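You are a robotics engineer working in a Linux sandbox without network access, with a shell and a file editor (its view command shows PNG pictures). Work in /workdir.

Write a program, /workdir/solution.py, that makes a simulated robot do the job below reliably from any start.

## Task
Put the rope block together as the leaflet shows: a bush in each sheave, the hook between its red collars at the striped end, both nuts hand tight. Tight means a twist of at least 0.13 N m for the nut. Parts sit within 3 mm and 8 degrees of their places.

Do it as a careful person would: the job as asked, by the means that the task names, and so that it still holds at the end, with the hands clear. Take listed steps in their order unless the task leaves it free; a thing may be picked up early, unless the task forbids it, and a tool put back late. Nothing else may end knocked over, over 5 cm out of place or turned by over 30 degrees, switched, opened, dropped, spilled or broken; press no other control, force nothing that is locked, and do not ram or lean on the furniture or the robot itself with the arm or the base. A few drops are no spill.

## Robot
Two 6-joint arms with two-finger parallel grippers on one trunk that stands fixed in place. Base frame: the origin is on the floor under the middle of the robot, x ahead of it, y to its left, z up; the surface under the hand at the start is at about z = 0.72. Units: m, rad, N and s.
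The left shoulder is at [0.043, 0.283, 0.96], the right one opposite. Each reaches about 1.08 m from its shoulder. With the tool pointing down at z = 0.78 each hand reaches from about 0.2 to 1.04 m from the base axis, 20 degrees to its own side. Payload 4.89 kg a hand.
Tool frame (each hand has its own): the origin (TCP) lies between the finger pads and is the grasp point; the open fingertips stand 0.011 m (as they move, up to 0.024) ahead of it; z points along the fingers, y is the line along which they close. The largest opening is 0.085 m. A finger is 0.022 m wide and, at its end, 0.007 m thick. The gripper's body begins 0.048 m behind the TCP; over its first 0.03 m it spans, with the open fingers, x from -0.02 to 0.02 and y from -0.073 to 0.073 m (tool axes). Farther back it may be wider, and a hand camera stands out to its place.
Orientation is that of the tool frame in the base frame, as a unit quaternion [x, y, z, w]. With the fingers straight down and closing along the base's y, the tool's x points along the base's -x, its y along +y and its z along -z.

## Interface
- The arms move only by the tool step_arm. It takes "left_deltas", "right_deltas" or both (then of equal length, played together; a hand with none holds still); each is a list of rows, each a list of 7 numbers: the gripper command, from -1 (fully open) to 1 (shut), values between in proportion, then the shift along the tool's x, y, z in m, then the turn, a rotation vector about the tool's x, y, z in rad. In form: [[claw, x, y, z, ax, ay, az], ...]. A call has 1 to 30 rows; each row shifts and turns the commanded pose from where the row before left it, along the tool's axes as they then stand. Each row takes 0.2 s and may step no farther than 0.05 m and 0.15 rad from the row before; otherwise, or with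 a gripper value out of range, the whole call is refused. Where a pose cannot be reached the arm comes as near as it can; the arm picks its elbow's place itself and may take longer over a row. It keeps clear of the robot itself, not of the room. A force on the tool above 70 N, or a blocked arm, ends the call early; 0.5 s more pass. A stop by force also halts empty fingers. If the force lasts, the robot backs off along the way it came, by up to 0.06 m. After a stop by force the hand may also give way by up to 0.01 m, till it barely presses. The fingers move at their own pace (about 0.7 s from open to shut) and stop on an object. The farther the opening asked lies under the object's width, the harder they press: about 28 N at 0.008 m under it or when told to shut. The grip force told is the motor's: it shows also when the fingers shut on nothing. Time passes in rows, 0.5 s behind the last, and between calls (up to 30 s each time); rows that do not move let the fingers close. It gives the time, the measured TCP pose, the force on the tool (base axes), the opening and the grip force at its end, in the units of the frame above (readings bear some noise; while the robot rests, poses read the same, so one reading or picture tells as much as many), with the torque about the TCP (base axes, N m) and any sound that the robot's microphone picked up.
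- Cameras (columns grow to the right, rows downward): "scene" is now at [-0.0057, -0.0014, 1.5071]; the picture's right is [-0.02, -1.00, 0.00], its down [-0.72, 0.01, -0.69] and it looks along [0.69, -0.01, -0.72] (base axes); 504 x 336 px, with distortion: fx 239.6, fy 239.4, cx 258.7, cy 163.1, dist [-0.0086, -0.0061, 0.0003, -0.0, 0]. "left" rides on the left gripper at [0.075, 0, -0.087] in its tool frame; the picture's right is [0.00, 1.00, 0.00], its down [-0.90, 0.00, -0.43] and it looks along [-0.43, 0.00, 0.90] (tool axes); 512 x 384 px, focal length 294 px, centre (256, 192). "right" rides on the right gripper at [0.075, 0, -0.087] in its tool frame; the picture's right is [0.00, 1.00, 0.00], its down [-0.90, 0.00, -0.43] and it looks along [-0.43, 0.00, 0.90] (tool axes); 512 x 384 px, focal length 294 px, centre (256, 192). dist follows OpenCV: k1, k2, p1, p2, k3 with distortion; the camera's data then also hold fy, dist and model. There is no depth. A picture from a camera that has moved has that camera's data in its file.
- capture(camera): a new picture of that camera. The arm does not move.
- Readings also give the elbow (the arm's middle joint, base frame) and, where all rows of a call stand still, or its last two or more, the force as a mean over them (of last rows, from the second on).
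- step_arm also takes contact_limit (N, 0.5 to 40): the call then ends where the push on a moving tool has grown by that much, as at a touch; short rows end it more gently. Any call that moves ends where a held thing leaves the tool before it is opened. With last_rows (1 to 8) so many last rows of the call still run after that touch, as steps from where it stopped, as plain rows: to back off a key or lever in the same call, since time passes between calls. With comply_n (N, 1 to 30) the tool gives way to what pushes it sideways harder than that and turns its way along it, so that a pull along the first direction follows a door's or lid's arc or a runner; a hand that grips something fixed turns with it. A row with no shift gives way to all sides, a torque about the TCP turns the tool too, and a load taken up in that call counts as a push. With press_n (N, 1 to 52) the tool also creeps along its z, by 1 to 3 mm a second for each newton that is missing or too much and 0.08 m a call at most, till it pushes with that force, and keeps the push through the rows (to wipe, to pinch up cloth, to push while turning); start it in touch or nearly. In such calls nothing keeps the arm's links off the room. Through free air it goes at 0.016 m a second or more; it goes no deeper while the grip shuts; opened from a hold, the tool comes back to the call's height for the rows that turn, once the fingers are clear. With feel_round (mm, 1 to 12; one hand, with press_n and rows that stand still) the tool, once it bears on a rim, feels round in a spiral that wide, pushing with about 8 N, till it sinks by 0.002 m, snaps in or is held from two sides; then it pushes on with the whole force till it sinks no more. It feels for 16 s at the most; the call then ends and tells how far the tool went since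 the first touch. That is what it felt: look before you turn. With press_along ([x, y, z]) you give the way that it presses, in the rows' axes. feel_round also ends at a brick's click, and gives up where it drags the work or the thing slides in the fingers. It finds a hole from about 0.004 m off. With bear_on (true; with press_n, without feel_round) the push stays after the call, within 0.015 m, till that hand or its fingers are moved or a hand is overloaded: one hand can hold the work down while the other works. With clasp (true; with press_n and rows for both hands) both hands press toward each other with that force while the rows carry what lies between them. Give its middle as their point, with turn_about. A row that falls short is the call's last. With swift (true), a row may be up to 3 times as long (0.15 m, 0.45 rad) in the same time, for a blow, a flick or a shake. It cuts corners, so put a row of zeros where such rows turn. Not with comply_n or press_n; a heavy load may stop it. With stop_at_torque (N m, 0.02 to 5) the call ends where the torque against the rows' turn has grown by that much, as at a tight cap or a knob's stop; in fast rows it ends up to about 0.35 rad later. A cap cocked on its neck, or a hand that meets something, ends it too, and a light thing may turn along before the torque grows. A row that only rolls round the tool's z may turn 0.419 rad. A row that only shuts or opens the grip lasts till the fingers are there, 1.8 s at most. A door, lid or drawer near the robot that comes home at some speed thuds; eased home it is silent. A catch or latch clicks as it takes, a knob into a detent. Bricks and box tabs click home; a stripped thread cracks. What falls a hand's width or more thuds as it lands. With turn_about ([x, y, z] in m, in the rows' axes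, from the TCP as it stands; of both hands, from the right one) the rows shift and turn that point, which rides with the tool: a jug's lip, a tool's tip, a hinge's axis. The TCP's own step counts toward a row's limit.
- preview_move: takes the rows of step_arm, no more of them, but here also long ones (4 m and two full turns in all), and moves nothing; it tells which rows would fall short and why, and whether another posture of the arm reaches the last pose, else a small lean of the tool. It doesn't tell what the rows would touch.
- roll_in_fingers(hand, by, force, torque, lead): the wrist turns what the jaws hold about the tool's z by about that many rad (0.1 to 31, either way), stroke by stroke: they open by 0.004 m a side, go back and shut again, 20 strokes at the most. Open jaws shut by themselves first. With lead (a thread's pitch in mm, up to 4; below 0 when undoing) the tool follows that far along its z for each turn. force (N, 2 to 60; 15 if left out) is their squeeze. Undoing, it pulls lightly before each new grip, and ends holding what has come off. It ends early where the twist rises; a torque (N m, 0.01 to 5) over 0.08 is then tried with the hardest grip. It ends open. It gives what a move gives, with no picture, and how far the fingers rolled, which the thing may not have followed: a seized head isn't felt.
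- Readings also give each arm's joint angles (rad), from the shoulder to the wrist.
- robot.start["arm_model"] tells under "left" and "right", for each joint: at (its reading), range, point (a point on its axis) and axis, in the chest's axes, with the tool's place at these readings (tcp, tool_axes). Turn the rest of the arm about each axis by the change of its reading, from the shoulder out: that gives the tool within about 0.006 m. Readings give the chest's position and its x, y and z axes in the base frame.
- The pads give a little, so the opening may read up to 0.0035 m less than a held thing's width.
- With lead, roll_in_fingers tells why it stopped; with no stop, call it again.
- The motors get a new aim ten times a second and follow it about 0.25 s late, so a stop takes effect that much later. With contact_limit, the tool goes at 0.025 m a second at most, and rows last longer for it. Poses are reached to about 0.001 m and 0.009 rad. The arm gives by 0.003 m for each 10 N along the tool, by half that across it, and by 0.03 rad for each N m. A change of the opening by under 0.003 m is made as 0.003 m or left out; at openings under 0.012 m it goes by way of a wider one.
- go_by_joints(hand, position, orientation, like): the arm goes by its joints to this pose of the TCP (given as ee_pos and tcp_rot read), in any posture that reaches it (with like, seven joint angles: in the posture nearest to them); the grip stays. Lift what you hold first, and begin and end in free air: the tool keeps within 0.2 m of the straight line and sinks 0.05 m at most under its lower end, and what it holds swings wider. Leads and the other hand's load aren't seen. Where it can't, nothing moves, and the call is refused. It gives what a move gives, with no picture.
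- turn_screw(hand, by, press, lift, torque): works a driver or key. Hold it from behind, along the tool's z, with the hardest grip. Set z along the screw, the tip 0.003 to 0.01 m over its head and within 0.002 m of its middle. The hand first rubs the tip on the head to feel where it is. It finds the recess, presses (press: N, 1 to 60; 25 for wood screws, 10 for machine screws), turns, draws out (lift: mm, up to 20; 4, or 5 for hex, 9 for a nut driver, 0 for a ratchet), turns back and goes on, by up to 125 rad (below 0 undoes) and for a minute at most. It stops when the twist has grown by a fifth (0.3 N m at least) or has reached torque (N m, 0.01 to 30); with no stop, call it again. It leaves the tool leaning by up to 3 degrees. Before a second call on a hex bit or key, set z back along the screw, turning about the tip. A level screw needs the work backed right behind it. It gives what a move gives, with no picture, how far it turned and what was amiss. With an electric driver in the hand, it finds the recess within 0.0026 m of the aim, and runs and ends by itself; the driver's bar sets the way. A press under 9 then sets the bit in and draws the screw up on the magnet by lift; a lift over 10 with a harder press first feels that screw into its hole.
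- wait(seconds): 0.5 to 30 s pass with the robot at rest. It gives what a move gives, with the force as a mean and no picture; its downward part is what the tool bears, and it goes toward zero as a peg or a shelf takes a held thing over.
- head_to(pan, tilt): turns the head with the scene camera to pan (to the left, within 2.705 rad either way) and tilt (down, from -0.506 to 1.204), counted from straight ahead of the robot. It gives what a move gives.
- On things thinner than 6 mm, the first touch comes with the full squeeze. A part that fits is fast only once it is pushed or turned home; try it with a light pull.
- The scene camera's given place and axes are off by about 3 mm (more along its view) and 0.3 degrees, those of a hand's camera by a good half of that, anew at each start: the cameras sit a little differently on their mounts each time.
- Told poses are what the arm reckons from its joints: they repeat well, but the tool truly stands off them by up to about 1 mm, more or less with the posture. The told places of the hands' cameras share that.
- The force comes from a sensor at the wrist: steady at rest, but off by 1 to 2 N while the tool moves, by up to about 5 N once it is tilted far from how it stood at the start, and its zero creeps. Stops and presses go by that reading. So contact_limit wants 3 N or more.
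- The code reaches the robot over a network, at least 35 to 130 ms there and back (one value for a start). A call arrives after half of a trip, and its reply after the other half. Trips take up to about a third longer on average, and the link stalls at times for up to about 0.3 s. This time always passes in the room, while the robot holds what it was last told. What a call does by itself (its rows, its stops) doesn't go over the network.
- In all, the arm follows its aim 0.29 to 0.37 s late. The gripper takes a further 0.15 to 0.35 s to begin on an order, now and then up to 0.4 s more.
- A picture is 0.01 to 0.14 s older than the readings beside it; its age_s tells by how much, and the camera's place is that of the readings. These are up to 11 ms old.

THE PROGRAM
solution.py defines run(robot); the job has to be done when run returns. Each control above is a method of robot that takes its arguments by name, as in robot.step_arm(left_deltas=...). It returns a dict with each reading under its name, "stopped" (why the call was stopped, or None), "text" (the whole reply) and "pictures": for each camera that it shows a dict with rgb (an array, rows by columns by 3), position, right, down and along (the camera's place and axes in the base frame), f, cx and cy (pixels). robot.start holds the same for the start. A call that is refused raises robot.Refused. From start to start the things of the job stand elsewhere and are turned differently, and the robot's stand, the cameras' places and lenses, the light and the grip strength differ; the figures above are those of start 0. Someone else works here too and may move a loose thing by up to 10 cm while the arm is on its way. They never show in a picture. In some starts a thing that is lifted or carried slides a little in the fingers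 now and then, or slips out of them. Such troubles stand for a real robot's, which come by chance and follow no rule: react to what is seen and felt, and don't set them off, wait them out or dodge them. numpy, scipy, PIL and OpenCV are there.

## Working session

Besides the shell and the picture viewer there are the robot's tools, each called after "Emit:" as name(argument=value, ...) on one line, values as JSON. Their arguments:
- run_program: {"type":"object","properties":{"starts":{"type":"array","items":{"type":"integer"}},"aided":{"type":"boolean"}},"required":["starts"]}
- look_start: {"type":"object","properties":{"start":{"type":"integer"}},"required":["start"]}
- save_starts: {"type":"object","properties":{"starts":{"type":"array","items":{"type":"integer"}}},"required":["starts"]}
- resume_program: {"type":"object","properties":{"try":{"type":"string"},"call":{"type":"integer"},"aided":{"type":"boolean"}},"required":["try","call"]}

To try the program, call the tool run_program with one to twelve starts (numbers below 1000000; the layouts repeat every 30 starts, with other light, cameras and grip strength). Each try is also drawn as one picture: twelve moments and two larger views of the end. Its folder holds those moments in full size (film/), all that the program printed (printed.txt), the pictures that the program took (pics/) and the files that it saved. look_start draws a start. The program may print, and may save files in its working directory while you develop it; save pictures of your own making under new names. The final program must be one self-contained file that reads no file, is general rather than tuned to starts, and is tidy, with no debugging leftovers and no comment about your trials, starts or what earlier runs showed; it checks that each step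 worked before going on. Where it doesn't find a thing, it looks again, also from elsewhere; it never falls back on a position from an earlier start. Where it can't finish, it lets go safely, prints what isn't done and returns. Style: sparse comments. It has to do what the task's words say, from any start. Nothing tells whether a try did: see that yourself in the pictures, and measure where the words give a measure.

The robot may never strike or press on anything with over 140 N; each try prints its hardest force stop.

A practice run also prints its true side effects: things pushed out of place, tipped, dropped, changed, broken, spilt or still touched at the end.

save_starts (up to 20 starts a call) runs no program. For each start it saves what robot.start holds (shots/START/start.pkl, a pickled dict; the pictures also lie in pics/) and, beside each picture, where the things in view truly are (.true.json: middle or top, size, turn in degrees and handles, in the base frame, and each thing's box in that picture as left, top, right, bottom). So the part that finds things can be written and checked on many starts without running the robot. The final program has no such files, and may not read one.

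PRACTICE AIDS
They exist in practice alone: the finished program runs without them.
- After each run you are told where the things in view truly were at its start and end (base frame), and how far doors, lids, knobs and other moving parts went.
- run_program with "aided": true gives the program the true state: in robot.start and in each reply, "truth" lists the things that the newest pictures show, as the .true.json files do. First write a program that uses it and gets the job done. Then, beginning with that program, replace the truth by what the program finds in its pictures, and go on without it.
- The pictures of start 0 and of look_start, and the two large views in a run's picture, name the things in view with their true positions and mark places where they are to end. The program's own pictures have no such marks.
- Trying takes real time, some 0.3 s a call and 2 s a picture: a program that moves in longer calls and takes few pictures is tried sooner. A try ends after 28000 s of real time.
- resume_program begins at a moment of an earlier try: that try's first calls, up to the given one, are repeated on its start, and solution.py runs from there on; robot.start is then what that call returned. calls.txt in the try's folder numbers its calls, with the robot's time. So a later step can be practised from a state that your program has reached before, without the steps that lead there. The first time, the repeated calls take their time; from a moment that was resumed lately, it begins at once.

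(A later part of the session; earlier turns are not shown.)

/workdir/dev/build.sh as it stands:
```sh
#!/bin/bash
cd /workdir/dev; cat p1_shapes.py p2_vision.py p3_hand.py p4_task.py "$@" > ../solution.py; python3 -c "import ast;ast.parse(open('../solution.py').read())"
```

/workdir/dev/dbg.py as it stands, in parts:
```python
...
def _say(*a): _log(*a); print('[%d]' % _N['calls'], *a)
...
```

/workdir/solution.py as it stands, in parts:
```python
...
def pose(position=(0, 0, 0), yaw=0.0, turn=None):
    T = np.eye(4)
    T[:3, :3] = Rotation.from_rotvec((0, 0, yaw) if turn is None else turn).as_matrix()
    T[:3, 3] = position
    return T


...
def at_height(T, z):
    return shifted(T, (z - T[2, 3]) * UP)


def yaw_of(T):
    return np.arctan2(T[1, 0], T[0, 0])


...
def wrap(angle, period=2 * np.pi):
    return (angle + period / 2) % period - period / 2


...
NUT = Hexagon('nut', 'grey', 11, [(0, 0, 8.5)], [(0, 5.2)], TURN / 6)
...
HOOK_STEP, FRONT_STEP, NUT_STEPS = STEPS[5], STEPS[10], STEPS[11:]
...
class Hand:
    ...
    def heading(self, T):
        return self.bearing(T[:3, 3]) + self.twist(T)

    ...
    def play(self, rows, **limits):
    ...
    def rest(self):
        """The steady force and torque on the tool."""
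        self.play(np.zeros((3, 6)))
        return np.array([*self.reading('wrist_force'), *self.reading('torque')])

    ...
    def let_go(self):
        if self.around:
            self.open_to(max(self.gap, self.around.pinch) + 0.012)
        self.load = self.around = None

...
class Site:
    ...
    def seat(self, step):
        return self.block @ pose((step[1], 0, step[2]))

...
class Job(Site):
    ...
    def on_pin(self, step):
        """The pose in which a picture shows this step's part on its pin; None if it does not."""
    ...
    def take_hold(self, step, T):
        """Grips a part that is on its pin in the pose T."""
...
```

```bash
cd /workdir/dev; cat p3_hand.py | sed -n 1,420p
```

```text
# ---------------------------------------------------------------- moving

class Trouble(Exception):
    """A step did not go as meant and has to be looked at again."""


class BlockMoved(Trouble):
    pass


class Slipped(Trouble):
    def __init__(self, shape, where):
        super().__init__(f'the {shape.name} slipped out of the fingers')
        self.shape, self.where = shape, where


def hand_points(gap):
    """Points on the hand's outside in the tool frame."""
    inner, tip = gap / 2, fingertips(gap)
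    points = []
    for back, half, thick in ((0, 11, 7.5), (12, 11, 13), (28, 11, 16), (40, 15, 28), (55, 19, 38)):
        points += [(x * half * MM, side * (inner + y * thick * MM), tip - back * MM)
                   for x in (-1, 0, 1) for y in (0, 0.5, 1) for side in (-1, 1)]
    for angle in np.arange(12) * TURN / 12:
        c, s = np.cos(angle), np.sin(angle)
        points += [(0.038 * c, 0.074 * s, -0.07), (0.075 + 0.03 * c, 0.03 * s, -0.078),
                   (0.075 + 0.03 * c, 0.03 * s, -0.11), (0.045 * c, 0.045 * s, -0.15),
                   (0.06 * c, 0.06 * s, -0.23)]
    return np.array(points)


class Hand:
    WIDEST = 0.085

    def __init__(self, rig, side):
        self.rig, self.side = rig, side
        model = rig.now['arm_model'][side]
        self.shoulder = np.array(model['point'][0]) + rig.now['chest position']
        self.picture = rig.now['pictures'][side]
        self.aim, self.opening = self.tool, self.WIDEST
        self.camera = inv(self.tool) @ told_place(self.picture)
        self.mount, self.calibrated = np.eye(4), False
        self.table = TABLE
        self.around, self.load = None, None
        self.held, self.match = np.eye(4), 0.0

    def reading(self, name):
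        return self.rig.now[f'{self.side}_{name}']

    @property
    def tool(self):
        return pose(self.reading('ee_pos'), turn=Rotation.from_quat(self.reading('tcp_rot')).as_rotvec())

    @property
    def gap(self):
        return self.reading('finger_gap')

    def bearing(self, position):
        """The direction of the arm's plane when the tool is at this position."""
        x, y = position[:2] - self.shoulder[:2]
        return np.arctan2(y, x) + np.sign(self.shoulder[1]) * np.arcsin(0.134 / max(np.hypot(x, y), 0.2))

    def twist(self, T):
        """How far the wrist is turned from its middle at this tool pose."""
        return wrap(tool_yaw(T) - self.bearing(T[:3, 3]))

    def heading(self, T):
        return self.bearing(T[:3, 3]) + self.twist(T)

    def spare(self, T):
        """How much reach is left at this tool pose; below 0 it is out of reach."""
        wrist = carry(T, (0, 0, -0.242)) - self.shoulder
        out = np.sqrt(max(wrist[0] ** 2 + wrist[1] ** 2 - 0.134 ** 2, 0)) - 0.1 * abs(T[2, 2])
        return min(0.8 - np.hypot(out, wrist[2]), 0.3 * (2.85 - abs(self.twist(T))))

    def within_reach(self, T):
        """This pose, drawn toward the shoulder as far as need be."""
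        back = unit((self.shoulder - T[:3, 3]) * (1, 1, 0))
        poses = [shifted(T, back * length) for length in np.arange(0, 0.5, 0.02)]
        return next((U for U in poses if self.spare(U) > 0), poses[-1])

    def play(self, rows, **limits):
        claw = float(np.clip(1 - 2 * self.opening / self.WIDEST, -1, 1))
        rows = [[claw, *map(float, row)] for row in rows]
        for i in range(0, len(rows), 30):
            stopped = self.rig.call('step_arm', **{f'{self.side}_deltas': rows[i:i + 30]}, **limits)
            if stopped:
                return stopped
        return None

    def between(self, start, goal, count):
        """Poses on the straight way; the yaw never passes the wrist's end stop."""
        yaws = self.heading(start), self.heading(goal)
        leans = [Rotation.from_matrix((inv(tool_down(T[:3, 3], yaw)) @ T)[:3, :3]).as_rotvec()
                 for T, yaw in zip((start, goal), yaws)]
        return [tool_down(start[:3, 3] + s * (goal[:3, 3] - start[:3, 3]), yaws[0] + s * (yaws[1] - yaws[0]))
                @ pose(turn=leans[0] + s * (leans[1] - leans[0])) for s in np.linspace(0, 1, count + 1)]

    def move(self, goal, step=0.04, turn_step=0.13, **limits):
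        """Goes straight to a pose; tells why it stopped, if it did."""
        start, way = self.aim, goal[:3, 3] - self.aim[:3, 3]
        length = np.linalg.norm(way)
        turn = sum(np.linalg.norm(row[3:]) for row in rows_along(self.between(start, goal, 8)))
        path = self.between(start, goal, int(max(length / step, turn / turn_step)) + 1)
        stopped = self.play(rows_along(path), **limits)
        if stopped and turn < 0.02 and 'contact_limit' in limits:
            self.aim = shifted(start, way * ((self.tool - start)[:3, 3] @ way) / max(length, 1e-6) ** 2)
        elif stopped:
            self.aim = self.tool
        else:
            self.aim = goal
            self.reckon(0.7 if length > 0.05 else 0.0 if limits else 0.3)
        return stopped

    def reckon(self, gain):
        """Draws the pose that the arm is thought to aim at toward the measured one."""
        off = inv(self.aim) @ self.tool
        turn = Rotation.from_matrix(off[:3, :3]).as_rotvec()
        if np.linalg.norm(turn) > 0.03 or np.linalg.norm(off[:3, 3]) > 4 * MM:
            self.aim = self.tool
        else:
            self.aim = self.aim @ pose(gain * off[:3, 3], turn=0.4 * gain * turn)

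    def go(self, goal, step=0.04):
        stopped = self.move(goal, step)
        self.check_load()
        if stopped or np.linalg.norm((self.tool - goal)[:3, 3]) > 0.01:
            raise Trouble(f'the {self.side} hand did not get there ({stopped})')

    def follow(self, path):
        self.play(rows_along([self.aim, *path]))
        self.aim = path[-1]
        self.check_load()

    def lower(self, z, step=4 * MM, force=4.0):
        """Goes down to the height z; True if it touches something on the way."""
        stopped = self.move(shifted(self.aim, (z - self.tool[2, 3]) * UP), step, contact_limit=force)
        self.check_load()
        return stopped is not None

    def home_in(self, goal, lever):
        """Comes down over a pose anew, so that the joints' play is taken up."""
        for _ in range(2):
            shift = (goal - self.tool)[:3, 3] * (1, 1, 0)
            turn = wrap(tool_yaw(goal) - tool_yaw(self.tool))
            if np.hypot(np.linalg.norm(shift), lever * turn) < 0.45 * MM:
                return
            aim = shifted(self.aim @ pose(yaw=-turn * (lever > 0)), shift)
            self.follow([shifted(aim, rise * MM * UP) for rise in (6, 6, 4, 2, 0)])

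    def rest(self):
        """The steady force and torque on the tool."""
        self.play(np.zeros((3, 6)))
        return np.array([*self.reading('wrist_force'), *self.reading('torque')])

    def rub(self, radius, press):
        """Goes down by press, and then once round a small circle."""
        middle = shifted(self.aim, -press * UP)
        ring = [shifted(middle, (radius * np.cos(a), radius * np.sin(a), 0)) for a in np.arange(13) * TURN / 10]
        self.follow([middle, *ring, middle])

    def reach_down(self, goal):
        """Goes over a pose and carefully down to it."""
        if apart(goal, self.tool) > MM or abs(wrap(tool_yaw(goal) - tool_yaw(self.tool))) > 0.01:
            self.go(at_height(goal, self.aim[2, 3]))
        if self.lower(goal[2, 3], 5 * MM, 5.0) and self.tool[2, 3] > goal[2, 3] + 1.5 * MM:
            raise Trouble(f'the {self.side} hand met something on its way down')

    def close_on(self, shape):
        self.open_to(shape.pinch - 9 * MM if shape.pinch > 0.021 else 0.0)
        self.around = shape
        if abs(self.gap + 0.7 * MM - shape.pinch) > 3 * MM:
            raise Trouble(f'the {shape.name} is not between the fingers')

    def roll(self, by, twist):
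        """One stroke on a nut with the hardest grip, ending open; True if it met this twist."""
        stopped = self.rig.call('roll_in_fingers', hand=self.side, by=by, force=60, torque=twist, lead=PITCH / MM)
        self.aim, self.opening, self.load = self.tool, self.gap, None
        return stopped is not None and 'twist' in stopped

    def let_go(self):
        if self.around:
            self.open_to(max(self.gap, self.around.pinch) + 0.012)
        self.load = self.around = None

    def check_load(self):
        if self.load and self.gap < self.around.pinch - 5 * MM:
            shape, self.load = self.load, None
            raise Slipped(shape, self.tool[:3, 3])

    def open_to(self, width):
        width = min(width, self.WIDEST)
        if abs(width - self.opening) > 1e-6:
            self.opening = width
            self.play([np.zeros(6)])

    def look(self):
        self.rig.call('capture', camera=self.side)
        self.picture = self.rig.now['pictures'][self.side]
        # The picture gives the finer axes; only the tool's own position turns true with the wrist.
        tool = told_place(self.picture) @ inv(self.camera)
        tool[:3, 3] = self.tool[:3, 3]
        return View(self.picture, tool @ self.camera, self.mount, tool, self.gap, at_height(self.rig.top, self.table))

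    def would_see(self, tool):
        return Camera(self.picture, tool @ self.camera @ self.mount, tool, self.gap)

    def facing(self, point, yaw, height, lean=0.0, slope=-0.2):
        """The tool pose whose camera is this high over a point and has it in the upper picture."""
        T = tool_down((0, 0, 0), yaw, lean)
        camera = T @ self.camera
        ray = camera[:3, :3] @ (0, slope, 1)
        return shifted(T, point + ray * height / ray[2] - camera[:3, 3])


def rows_along(path):
    steps = [inv(a) @ b for a, b in zip(path, path[1:])]
    return [np.append(T[:3, 3], Rotation.from_matrix(T[:3, :3]).as_rotvec()) for T in steps]


class Rig:
    def __init__(self, robot):
        self.robot, self.now = robot, dict(robot.start)
        self.top = find_table(self.now['pictures']['scene'])
        self.hands = [Hand(self, side) for side in ('left', 'right')]

    def call(self, control, **arguments):
        try:
            reply = getattr(self.robot, control)(**arguments)
        except self.robot.Refused as refusal:
            raise Trouble(f'{control} was refused ({refusal})') from refusal
        self.now.update(reply)
        return reply.get('stopped')
```

```bash
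cd /workdir/dev; sed -n 320,612p p4_task.py; ls /workdir; ls /workdir/tries 2>/dev/null | tail -20
```

```text
            hand.table, hand.calibrated = self.block[2, 3], True

    def spot_block(self, view):
        """Finds the block by its colours, a hand's width or so from where it last stood."""
        things = [(shape, inv(self.block) @ T) for shape, T in self.built() if shape not in HOOKS]
        pins = np.array([(x, 0, top - 3 * MM) for x, top in PIN_TOP.items() if x != AXLE])
        patches = [(pins, 'grey', 0.1), (level(BACK.around[:40], 0), 'blue', -0.5)]
        for i, (shape, T) in enumerate(things):
            faces = [(shape.face[:30], shape.colour, np.sqrt(shape.area / BACK.area))]
            if shape.stripe is not None:
                faces.append((shape.band, 'gold', 0.3))
            for xy, colour, weight in faces:
                points = carry(T, level(xy, shape.height))
                bare = np.ones(len(points), bool)
                for upper, U in things[i + 1:]:
                    bare &= upper.outside(carry(inv(U), points)[:, :2]) > 2 * MM
                if bare.any():
                    patches.append((points[bare], colour, weight * bare.mean()))
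        old, self.block = self.block, by_colour(view, patches, self.block[:3, 3], 0.13)
        fit = self.fit_block(view)
        if fit is None or (pin_share(view, fit.T) or 0.0) < 0.25:
            self.block = old
            return None
        self.bench.forget_under(self.built())
        return fit

    def find_block(self):
        middle = carry(self.block, BACK.middle)
        for turn, hand in itertools.product((0, 0.9, -0.9), self.nearest_first(middle)):
            goal = self.vantage(hand, middle, hand.bearing(middle) + turn, 0.33)
            if goal is not None:
                hand.open_to(hand.WIDEST)
                self.travel(hand, goal)
                view = hand.look()
                if self.fit_block(view) or self.spot_block(view):
                    return
        raise Trouble('the block is not to be seen')

    def nearest_first(self, point):
        return sorted(self.hands, key=lambda hand: np.linalg.norm((hand.aim[:3, 3] - point)[:2]))


# ---------------------------------------------------------------- the job

# Twists in N m: a nut that has come down, and a tight one. The last is for a block that turns along.
SNUG, TIGHT = 0.11, (0.22, 0.2, 0.17)


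def open_width(shape):
    return min(shape.pinch + shape.spread, Hand.WIDEST)


def grip_on(shape, turn, on_table=True, lean=0.0):
    """A tool pose that grips a part, in the part's frame."""
    tips = {SHEAVE: 1.5, NUT: 3.0}.get(shape, 2.0)
    if shape in REST_UNDER:
        tips = -1.2 if on_table else -4.0
    ends = tool_down((0, 0, (tips + 11 * np.sin(lean)) * MM), turn, -lean)
    return shape.handle @ ends @ pose((0, 0, -fingertips(shape.pinch)))


def pinches(shape):
    """Frames in a part whose y runs across it where flat pads can close on it, each with that width."""
    for (x, y, width), turn in itertools.product(shape.holds, np.arange(48) * TURN / 48):
        middle = pose((x, y, shape.height / 2), turn)
        pads = [(along * MM, side * (width / 2 + MM), 0) for along in range(-11, 12) for side in (-1, 1)]
        if shape.outside(carry(middle, pads)[:, :2]).min() > 0:
            yield middle, width
    for side in (-1, 1) if shape.period < TURN else ():
        yield pose(shape.height / 2 * UP, turn=(side * TURN / 4, 0, 0)), shape.height


def laying(part, middle, tips, lean):
    """The fingertips' pose in a flat part's frame that lays a tilted part down best, and a cost for what is left."""
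    axis = tips[:3, :3].T @ part.T[:3, 2]
    if abs(axis[1]) > 0.7:
        # Held by its faces, it can only be set down on its rim again.
        return tool_down(part.shape.width / 2 * UP, 0, -lean), 10.0
    needed = wrap(np.arctan2(-axis[0], -axis[2]), np.pi)
    possible = np.clip(needed, -0.7, 0.45)
    return middle @ tool_down((0, 0, 0), 0, -possible), 4 * abs(needed - possible)


def best_first(options):
    """Options that each begin with their merit."""
    return sorted(options, key=lambda option: -option[0])


def alike(A, B):
    """Whether two tool poses put the fingers in much the same places."""
    return apart(A, B) < 0.01 and abs(wrap(tool_yaw(A) - tool_yaw(B), np.pi)) < 0.5


def at_yaw(seat, grip, yaw):
    """The tool pose of this yaw that puts a round part, so gripped, on its seat."""
    return seat @ pose(yaw=yaw - yaw_of(seat) - tool_yaw(grip)) @ grip


def on_flats(start, yaw):
    """The yaw at or just after start at which the jaws meet a nut's flats as they do at yaw."""
    return start + 0.1 - (start + 0.1 - yaw) % NUT.period


def mouths(step):
    """How high over its seat a part meets the ends of what it goes over."""
    shape, pin, height = step
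    if shape is SHEAVE:
        return [BUSH.height]
    return [PIN_TOP[x] - height for x in ((PLAIN, AXLE) if shape in REST_UNDER else (pin,))]


class Job(Site):
    def __init__(self, robot):
        super().__init__(robot)
        self.begun, self.taken, self.tight = False, None, []
        self.doubted, self.failed_grips = [], []

    # -- choosing grips and places

    def grips(self, hand, part, lean=0.0):
        """The tool poses in a part's frame by which this hand can take it, with their merits, the best first."""
        shape, things, options = part.shape, self.obstacles(part), []
        for turn in np.arange(0, TURN - 0.01, min(shape.period, TURN / 2) or TURN / 24):
            grip = grip_on(shape, turn, part.T[2, 3] < hand.table + REST.height / 2, lean)
            merit = self.ease(hand, part.T @ grip, shape, things)
            if merit is not None:
                options.append((grip, merit - turn * (shape in HOOKS)))
        return sorted(options, key=lambda option: -option[1])

    def ease(self, hand, tool, shape, things=()):
        """How easy a pose is for a hand that is open round this part; None if it cannot be."""
        spare = min(hand.spare(tool), hand.spare(shifted(tool, 0.08 * UP)))
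        room = self.clearance(tool, open_width(shape), things) if spare > 0 else 0.0
        if room < 1.5 * MM:
            return None
        return min(room, 0.012) / 0.006 + min(spare, 0.04) / 0.04 - 0.3 * abs(hand.twist(tool))

    def setting(self, hand, step, grip):
        """The best tool pose that seats a part held in this grip, with its merit; or None."""
        shape, seat = step[0], self.seat(step)
        if shape.period == TURN:
            goals = [seat @ grip]
        elif shape is NUT:
            stroke = self.stroke(hand, seat @ grip)
            goals = [at_yaw(seat, grip, stroke[0])] if stroke else []
        else:
            goals = [at_yaw(seat, grip, yaw_of(seat) + turn) for turn in (0, np.pi)]
        options = [(goal, merit) for goal in goals if (merit := self.ease(hand, goal, shape)) is not None]
        return max(options, key=lambda option: option[1], default=None)

    def stroke(self, hand, tool):
        """The yaw at which the longest free turn of a nut begins, and its length."""
        place = tool[:3, 3]
        for stroke in (2 * NUT.period, NUT.period):
            for middle in sorted(np.arange(-8, 9) * 0.25, key=abs):
                yaws = hand.bearing(place) + middle + np.linspace(stroke / 2, -stroke / 2 - 0.2, 9)
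                if all(hand.spare(T) > 0 and self.clearance(T, open_width(NUT)) > 6 * MM
                       for T in (tool_down(place, yaw) for yaw in yaws)):
                    return yaws[0], stroke
        return None

    def plan(self, step, parts):
        """The best hand, part and grip that lead straight to this step's seat."""
        plans = []
        for hand, part in itertools.product(self.hands, parts):
            for grip, merit in self.grips(hand, part)[:2 if part.shape.period == TURN else 1]:
                if setting := self.setting(hand, step, grip):
                    plans.append((merit + setting[1] + 3 * hand.calibrated, hand, part, grip))
        return best_first(plans)[0][1:] if plans else None

    def free_places(self, hand, shape, grip, things):
        """Poses on the bare table where this hand can put a part down, the handiest first."""
        things = [*things, (self.hook, self.seat(HOOK_STEP))]
        for x, y in self.bench.open_spots():
            for turn in (0, 0.8, -0.8, 1.6, -1.6, 2.4, -2.4)[:7 if shape.period == TURN else 1]:
                spot = pose((x, y, hand.table), hand.bearing(np.array([x, y])) + turn - tool_yaw(grip))
                place = Part(shape, spot @ pose(-shape.middle))
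                if (distance_to(things, place.outline()) > 0.025
                        and self.ease(hand, place.T @ grip, shape, things) is not None):
                    yield place

    # -- taking a part and putting it down

    def refit(self, hand, view, part, least_colour=0.3):
        """Makes sure that a part still lies where it was seen."""
        z = hand.table + REST.height * (part.T[2, 3] > hand.table + REST.height / 2)
        slack = lying_flat(0.1 * MM if hand.calibrated else 2 * MM)
        fit = settle(view, part.shape, at_height(part.T, z), 7 * MM, self.built(), slack=slack)
        if fit.match < 0.5 or fit.colour() < least_colour:
            self.bench.forget(part)
            raise Trouble(f'the {part.shape.name} is not where it was')
        part.T = at_height(fit.T, z)
        return fit

    def doubts(self, part):
        """Whether a go at taking this part has failed where it seems to lie."""
        return any(same(other, part) for other in self.doubted)

    def take(self, hand, part, grip):
        shape = part.shape
        self.doubted.append(part)
        hand.open_to(hand.WIDEST)
        self.travel(hand, at_height(part.T @ grip, self.travel_height(hand)))
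        self.refit(hand, self.observe(hand), part)
        if self.ease(hand, part.T @ grip, shape, self.obstacles(part)) is None:
            raise Trouble(f'there is no room for this grip on the {shape.name}')
        hand.open_to(open_width(shape))
        hand.reach_down(shifted(part.T @ grip, 0.024 * UP))
        self.refit(hand, hand.look(), part)
        hand.reach_down(part.T @ grip)
        hand.close_on(shape)
        view = hand.look()
        hand.match = self.refit(hand, view, part, 0.0).match
        held = inv(view.tool) @ part.T
        if apart(held @ shape.handle, inv(grip) @ shape.handle) > 4 * MM:
            raise Trouble(f'the {shape.name} is not well between the fingers')
        self.bench.forget(self.doubted.pop())
        hand.load, hand.held, self.taken = shape, held, part

    def put_down(self, hand, place):
        goal = place.T @ inv(hand.held)
        self.travel(hand, at_height(goal, self.travel_height(hand)))
        hand.lower(goal[2, 3] + 0.016)
        hand.lower(goal[2, 3] - MM, 2 * MM)
        hand.let_go()
        self.bench.parts.append(place)
        self.rise(hand)

    def carry_off(self, parts, suits):
        """Carries one of these parts to a free place that suits, if it can; the hand leans out for a far one."""
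        for lean in (0.0, 0.25, 0.45):
            options = [(merit + hand.calibrated, hand, part, grip) for hand in self.hands for part in parts
                       if not self.doubts(part) for grip, merit in self.grips(hand, part, lean)[:2]]
            for _, hand, part, grip in best_first(options):
                for place in itertools.islice(self.free_places(hand, part.shape, grip, self.obstacles(part)), 60):
                    if suits(place):
                        self.take(hand, part, grip)
                        self.put_down(hand, place)
                        return True
        return False

    def shift(self, parts, suits):
        if not self.carry_off(parts, suits):
            self.rescue(parts[0].shape, parts[0].T[:3, 3], parts[0])

    # -- parts that have fallen badly

    def stray_grips(self, hand, part, aside):
        """Grips on a part in any pose, this far from the middle of the pads.

        Each comes as its merit, the hold, the tool pose, and the grip for laying the part flat.
        """
        shape, things = part.shape, [*self.obstacles(), (part.shape, part.T)]
        for (middle, width), lean in itertools.product(pinches(shape), (0.0, 0.25, -0.25, 0.45, -0.45)):
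            across, centre = (part.T @ middle)[:3, 1], (part.T @ middle)[:3, 3]
            if abs(across[2]) > 0.5:
                continue
            tips = tool_down(centre - UP * abs(across[2]) * width / 2, np.arctan2(-across[0], across[1]), -lean)
            flat, cost = laying(part, middle, tips, lean)
            cost += 40 * np.linalg.norm((middle[:3, 3] - shape.middle)[:2]) + 0.5 * abs(lean) + 5 * abs(across[2])
            for depth, spread in itertools.product(np.array([8, 6, 4, 3, 2, 1]) * MM, (14 * MM, 8 * MM)):
                hold = shape.held_by(width * np.hypot(*across[:2]), spread)
                back = pose((aside, 0, depth - fingertips(hold.pinch)))
                tool = tips @ back
                if carry(tool, hand_points(hold.pinch))[:, 2].min() < hand.table - 1.3 * MM:
                    continue
                if (merit := self.ease(hand, tool, hold, things)) is not None:
                    cost += 4 * sum(alike(tool, T) for T in self.failed_grips)
                    yield merit + 200 * (depth + spread) - cost, hold, tool, flat @ back
                    break

    def lay_flat(self, stray):
        """Lifts a part out of any pose and lays it flat in the open, if there is a grip for that."""
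        things, options = [*self.obstacles(), (stray.shape, stray.T)], []
        for aside in np.array([0, 7, -7, 12, -12]) * MM:
            if all(option[0] < 0 for option in options):
                options += [(merit + hand.calibrated, hand, *rest) for hand in self.hands
                            for merit, *rest in self.stray_grips(hand, stray, aside)]
        for _, hand, hold, tool, grip in best_first(options)[:12]:
            for place in self.free_places(hand, stray.shape, grip, things):
                self.failed_grips.append(tool)
                hand.open_to(open_width(hold))
                self.travel(hand, at_height(tool, self.travel_height(hand)))
                hand.reach_down(tool)
                hand.close_on(hold)
                hand.load, hand.held, self.taken = stray.shape, inv(grip), place
                self.put_down(hand, place)
                self.failed_grips.clear()
                self.bench.forget(place)
                self.look_round(hand, place.T[:3, 3])
                return True
        return False

dev
pics
runs
shots
solution.py
start0
```

```bash
cd /workdir/dev; cat > e8.py <<'EOF'
_work2 = Job.work
def _recheck(self):
    _work2(self)
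    for step in NUT_STEPS:
        T = self.on_pin(step); b0 = yaw_of(self.block); y0 = wrap(yaw_of(T) - b0, NUT.period)
        hand = self.take_hold(step, at_height(T, self.seat(step)[2, 3]))
        t0, h0 = hand.rest()[5], hand.heading(hand.tool)
        curve = []
        for i in range(14):
            hand.play([[0, 0, 0, 0, 0, 0.006]]); hand.aim = hand.aim @ pose(yaw=0.006)
            tq = hand.rest()[5] - t0
            curve.append((round(float(np.degrees(h0 - hand.heading(hand.tool))), 2), round(float(tq), 3)))
            if abs(tq) > 0.16: break
        _say('recheck pin', step[1], 'deg/twist', curve)
        hand.let_go()
        T = self.on_pin(step)
        _say('recheck: nut turned %.1f block turned %.1f' % (np.degrees(wrap(yaw_of(T) - yaw_of(self.block) - y0, NUT.period)), np.degrees(yaw_of(self.block) - b0)))
Job.work = _recheck
EOF
./build.sh dbg.py e8.py; md5sum ../solution.py
```

```text
124f05b063cc2e1251ec5d4ffb1208bd  ../solution.py
```

Emit:
run_program(starts=[27,9,14], aided=true)

```text
start 27: the program ran to its end; ended at 1286 s after 575 calls; force stops 0; side effects: none; picture: runs/046_start27/film.png
truly, at the start (base frame, m): back cheek middle [0.648, -0.01, 0.75], turned -109.0 degrees; middle plate middle [0.758, 0.353, 0.736], turned -119.0 degrees; front cheek middle [0.836, 0.287, 0.736], turned -119.0 degrees; sheave middle [0.65, 0.134, 0.728], turned -75.0 degrees; bronze bush middle [0.653, -0.187, 0.728], turned -92.0 degrees; long spacer middle [0.756, -0.058, 0.728], turned 179.0 degrees; hook collar middle [0.841, -0.084, 0.726], turned -70.0 degrees; sheave middle [0.62, 0.301, 0.728], turned -87.0 degrees; bronze bush middle [0.579, -0.201, 0.728], turned -76.0 degrees; long spacer middle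 [0.717, -0.299, 0.728], turned 158.0 degrees; hook collar middle [0.695, -0.196, 0.726], turned -97.0 degrees; hook middle [0.817, -0.174, 0.727], turned 19.0 degrees; nut middle [0.76, -0.258, 0.725], turned -75.0 degrees; nut middle [0.603, -0.275, 0.725], turned -73.0 degrees; plate rest middle [0.796, 0.319, 0.727], turned -119.0 degrees
truly, at the end (base frame, m): back cheek middle [0.644, -0.013, 0.75], turned -113.0 degrees; middle plate middle [0.655, 0.011, 0.743], turned -113.0 degrees; front cheek middle [0.644, -0.013, 0.764], turned -113.0 degrees; sheave middle [0.648, -0.006, 0.732], turned -38.0 degrees; hook collar middle [0.622, -0.066, 0.73], turned -22.0 degrees; sheave middle [0.648, -0.005, 0.753], turned 160.0 degrees; hook middle [0.607, -0.106, 0.743], turned -111.0 degrees; nut middle [0.667, 0.041, 0.771], turned -32.0 degrees; nut middle [0.622, -0.066, 0.771], turned -22.0 degrees; stove leg middle [0.677, 0.845, 0.808], turned -90.0 degrees; plate rest middle [0.793, 0.321, 0.727], turned -119.0 degrees
[391]    ['heard: thud']
[391] Looking again: the nut slipped out of the fingers.
[551] recheck pin -0.05 deg/twist [(0.34, 0.0), (0.8, 0.06), (1.03, 0.03), (1.37, 0.1), (1.72, 0.08), (2.06, 0.16), (2.29, 0.05), (2.63, 0.08), (2.98, 0.09), (3.21, 0.11), (3.55, 0.12), (3.9, 0.09), (4.24, 0.15), (4.47, 0.05)]
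[556] recheck: nut turned -3.0 block turned -0.5
[569] recheck pin 0.066 deg/twist [(0.34, 0.06), (0.46, 0.06), (0.81, 0.18)]
[574] recheck: nut turned 0.4 block turned -0.0
The rope block is put together and both nuts are hand tight.
[575] END done 13

start 9: the program ran to its end; ended at 1505 s after 691 calls; force stops 0; side effects: none; picture: runs/046_start9/film.png
truly, at the start (base frame, m): back cheek middle [0.678, 0.053, 0.75], turned -167.0 degrees; middle plate middle [0.743, 0.195, 0.736], turned -62.0 degrees; front cheek middle [0.841, 0.225, 0.736], turned -62.0 degrees; sheave middle [0.632, 0.194, 0.728], turned 43.0 degrees; bronze bush middle [0.61, -0.097, 0.728], turned -97.0 degrees; long spacer middle [0.856, -0.042, 0.728], turned -117.0 degrees; hook collar middle [0.632, -0.043, 0.726], turned -78.0 degrees; sheave middle [0.756, 0.391, 0.728], turned -177.0 degrees; bronze bush middle [0.674, -0.133, 0.728], turned -121.0 degrees; long spacer middle [0.738, -0.079, 0.728], turned -47.0 degrees; hook collar middle [0.701, -0.198, 0.726], turned -60.0 degrees; hook middle [0.813, -0.202, 0.727], turned -117.0 degrees; nut middle [0.622, -0.268, 0.725], turned 13.0 degrees; nut middle [0.568, -0.294, 0.725], turned 41.0 degrees; plate rest middle [0.793, 0.209, 0.727], turned -62.0 degrees
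truly, at the end (base frame, m): back cheek middle [0.678, 0.052, 0.75], turned -168.0 degrees; middle plate middle [0.703, 0.057, 0.743], turned -168.0 degrees; front cheek middle [0.678, 0.052, 0.764], turned -168.0 degrees; bronze bush middle [0.686, 0.053, 0.753], turned -101.0 degrees; long spacer middle [0.735, 0.064, 0.753], turned -119.0 degrees; sheave middle [0.686, 0.053, 0.753], turned -179.0 degrees; hook collar middle [0.622, 0.04, 0.756], turned -63.0 degrees; hook middle [0.58, 0.029, 0.743], turned -168.0 degrees; nut middle [0.621, 0.039, 0.771], turned 95.0 degrees; nut middle [0.735, 0.064, 0.771], turned 91.0 degrees; stove leg middle [0.677, 0.845, 0.808], turned -90.0 degrees
[100] Looking again: the bush has slid in the fingers.
[218] Looking again: the hook has slid in the fingers.
[231] Looking again: the hook is not where it was.
[371] Looking again: the front cheek slipped out of the fingers.
[383] Looking again: the front cheek is not where it was.
[410] lay_flat front cheek tilt 8 True
[420] Looking again: the front cheek slipped out of the fingers.
[645] recheck pin -0.05 deg/twist [(0.32, -0.01), (0.67, 0.0), (0.92, 0.0), (1.34, 0.01), (1.65, 0.01), (1.91, 0.02), (2.32, 0.01), (2.58, 0.01), (2.99, 0.02), (3.24, -0.02), (3.5, 0.01), (3.81, 0.01), (4.17, 0.02), (4.58, 0.07)]
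[650] recheck: nut turned -3.9 block turned -0.5
[685] recheck pin 0.066 deg/twist [(0.41, 0.12), (0.41, 0.07), (0.73, 0.12), (1.14, 0.12), (1.4, 0.13), (1.65, 0.11), (2.07, 0.13), (2.38, 0.15), (2.73, 0.13), (3.15, 0.13), (3.46, 0.13), (3.72, 0.12), (4.04, 0.15), (4.39, 0.15)]
[690] recheck: nut turned -3.2 block turned -0.2
The rope block is put together and both nuts are hand tight.
[691] END done 13

start 14: the program ran to its end; ended at 1238 s after 538 calls; force stops 0; side effects: none; picture: runs/046_start14/film.png
truly, at the start (base frame, m): back cheek middle [0.698, 0.043, 0.75], turned -63.0 degrees; middle plate middle [0.73, 0.304, 0.736], turned -62.0 degrees; front cheek middle [0.828, 0.333, 0.736], turned -62.0 degrees; sheave middle [0.617, 0.178, 0.728], turned 69.0 degrees; bronze bush middle [0.571, -0.131, 0.728], turned -89.0 degrees; long spacer middle [0.637, -0.08, 0.728], turned -26.0 degrees; hook collar middle [0.709, -0.127, 0.726], turned -108.0 degrees; sheave middle [0.607, 0.315, 0.728], turned -118.0 degrees; bronze bush middle [0.615, -0.182, 0.728], turned -94.0 degrees; long spacer middle [0.719, -0.34, 0.728], turned 107.0 degrees; hook collar middle [0.688, -0.197, 0.726], turned -99.0 degrees; hook middle [0.793, -0.173, 0.727], turned 87.0 degrees; nut middle [0.593, -0.297, 0.725], turned -81.0 degrees; nut middle [0.725, -0.237, 0.725], turned -123.0 degrees; plate rest middle [0.779, 0.318, 0.727], turned -62.0 degrees
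truly, at the end (base frame, m): back cheek middle [0.698, 0.043, 0.75], turned -65.0 degrees; middle plate middle [0.688, 0.066, 0.743], turned -65.0 degrees; front cheek middle [0.698, 0.042, 0.764], turned -65.0 degrees; hook middle [0.743, -0.047, 0.743], turned -64.0 degrees; nut middle [0.723, -0.01, 0.771], turned -89.0 degrees; plate rest middle [0.779, 0.317, 0.727], turned -62.0 degrees; stove leg middle [0.677, 0.845, 0.808], turned -90.0 degrees
[93] Looking again: the bush is not where it was.
[512] recheck pin -0.05 deg/twist [(0.0, 0.0), (0.48, 0.05), (0.99, 0.07), (0.99, 0.05), (1.56, 0.09), (1.81, 0.12), (2.23, 0.12), (2.54, 0.12), (2.54, 0.09), (2.96, 0.14), (3.31, 0.13), (3.72, 0.16), (4.04, 0.15), (4.29, 0.16)]
[517] recheck: nut turned 0.7 block turned -0.2
[532] recheck pin 0.066 deg/twist [(0.57, 0.04), (0.57, 0.03), (1.08, 0.1), (1.34, 0.17)]
[537] recheck: nut turned 0.1 block turned 0.1
The rope block is put together and both nuts are hand tight.
[538] END done 13
```

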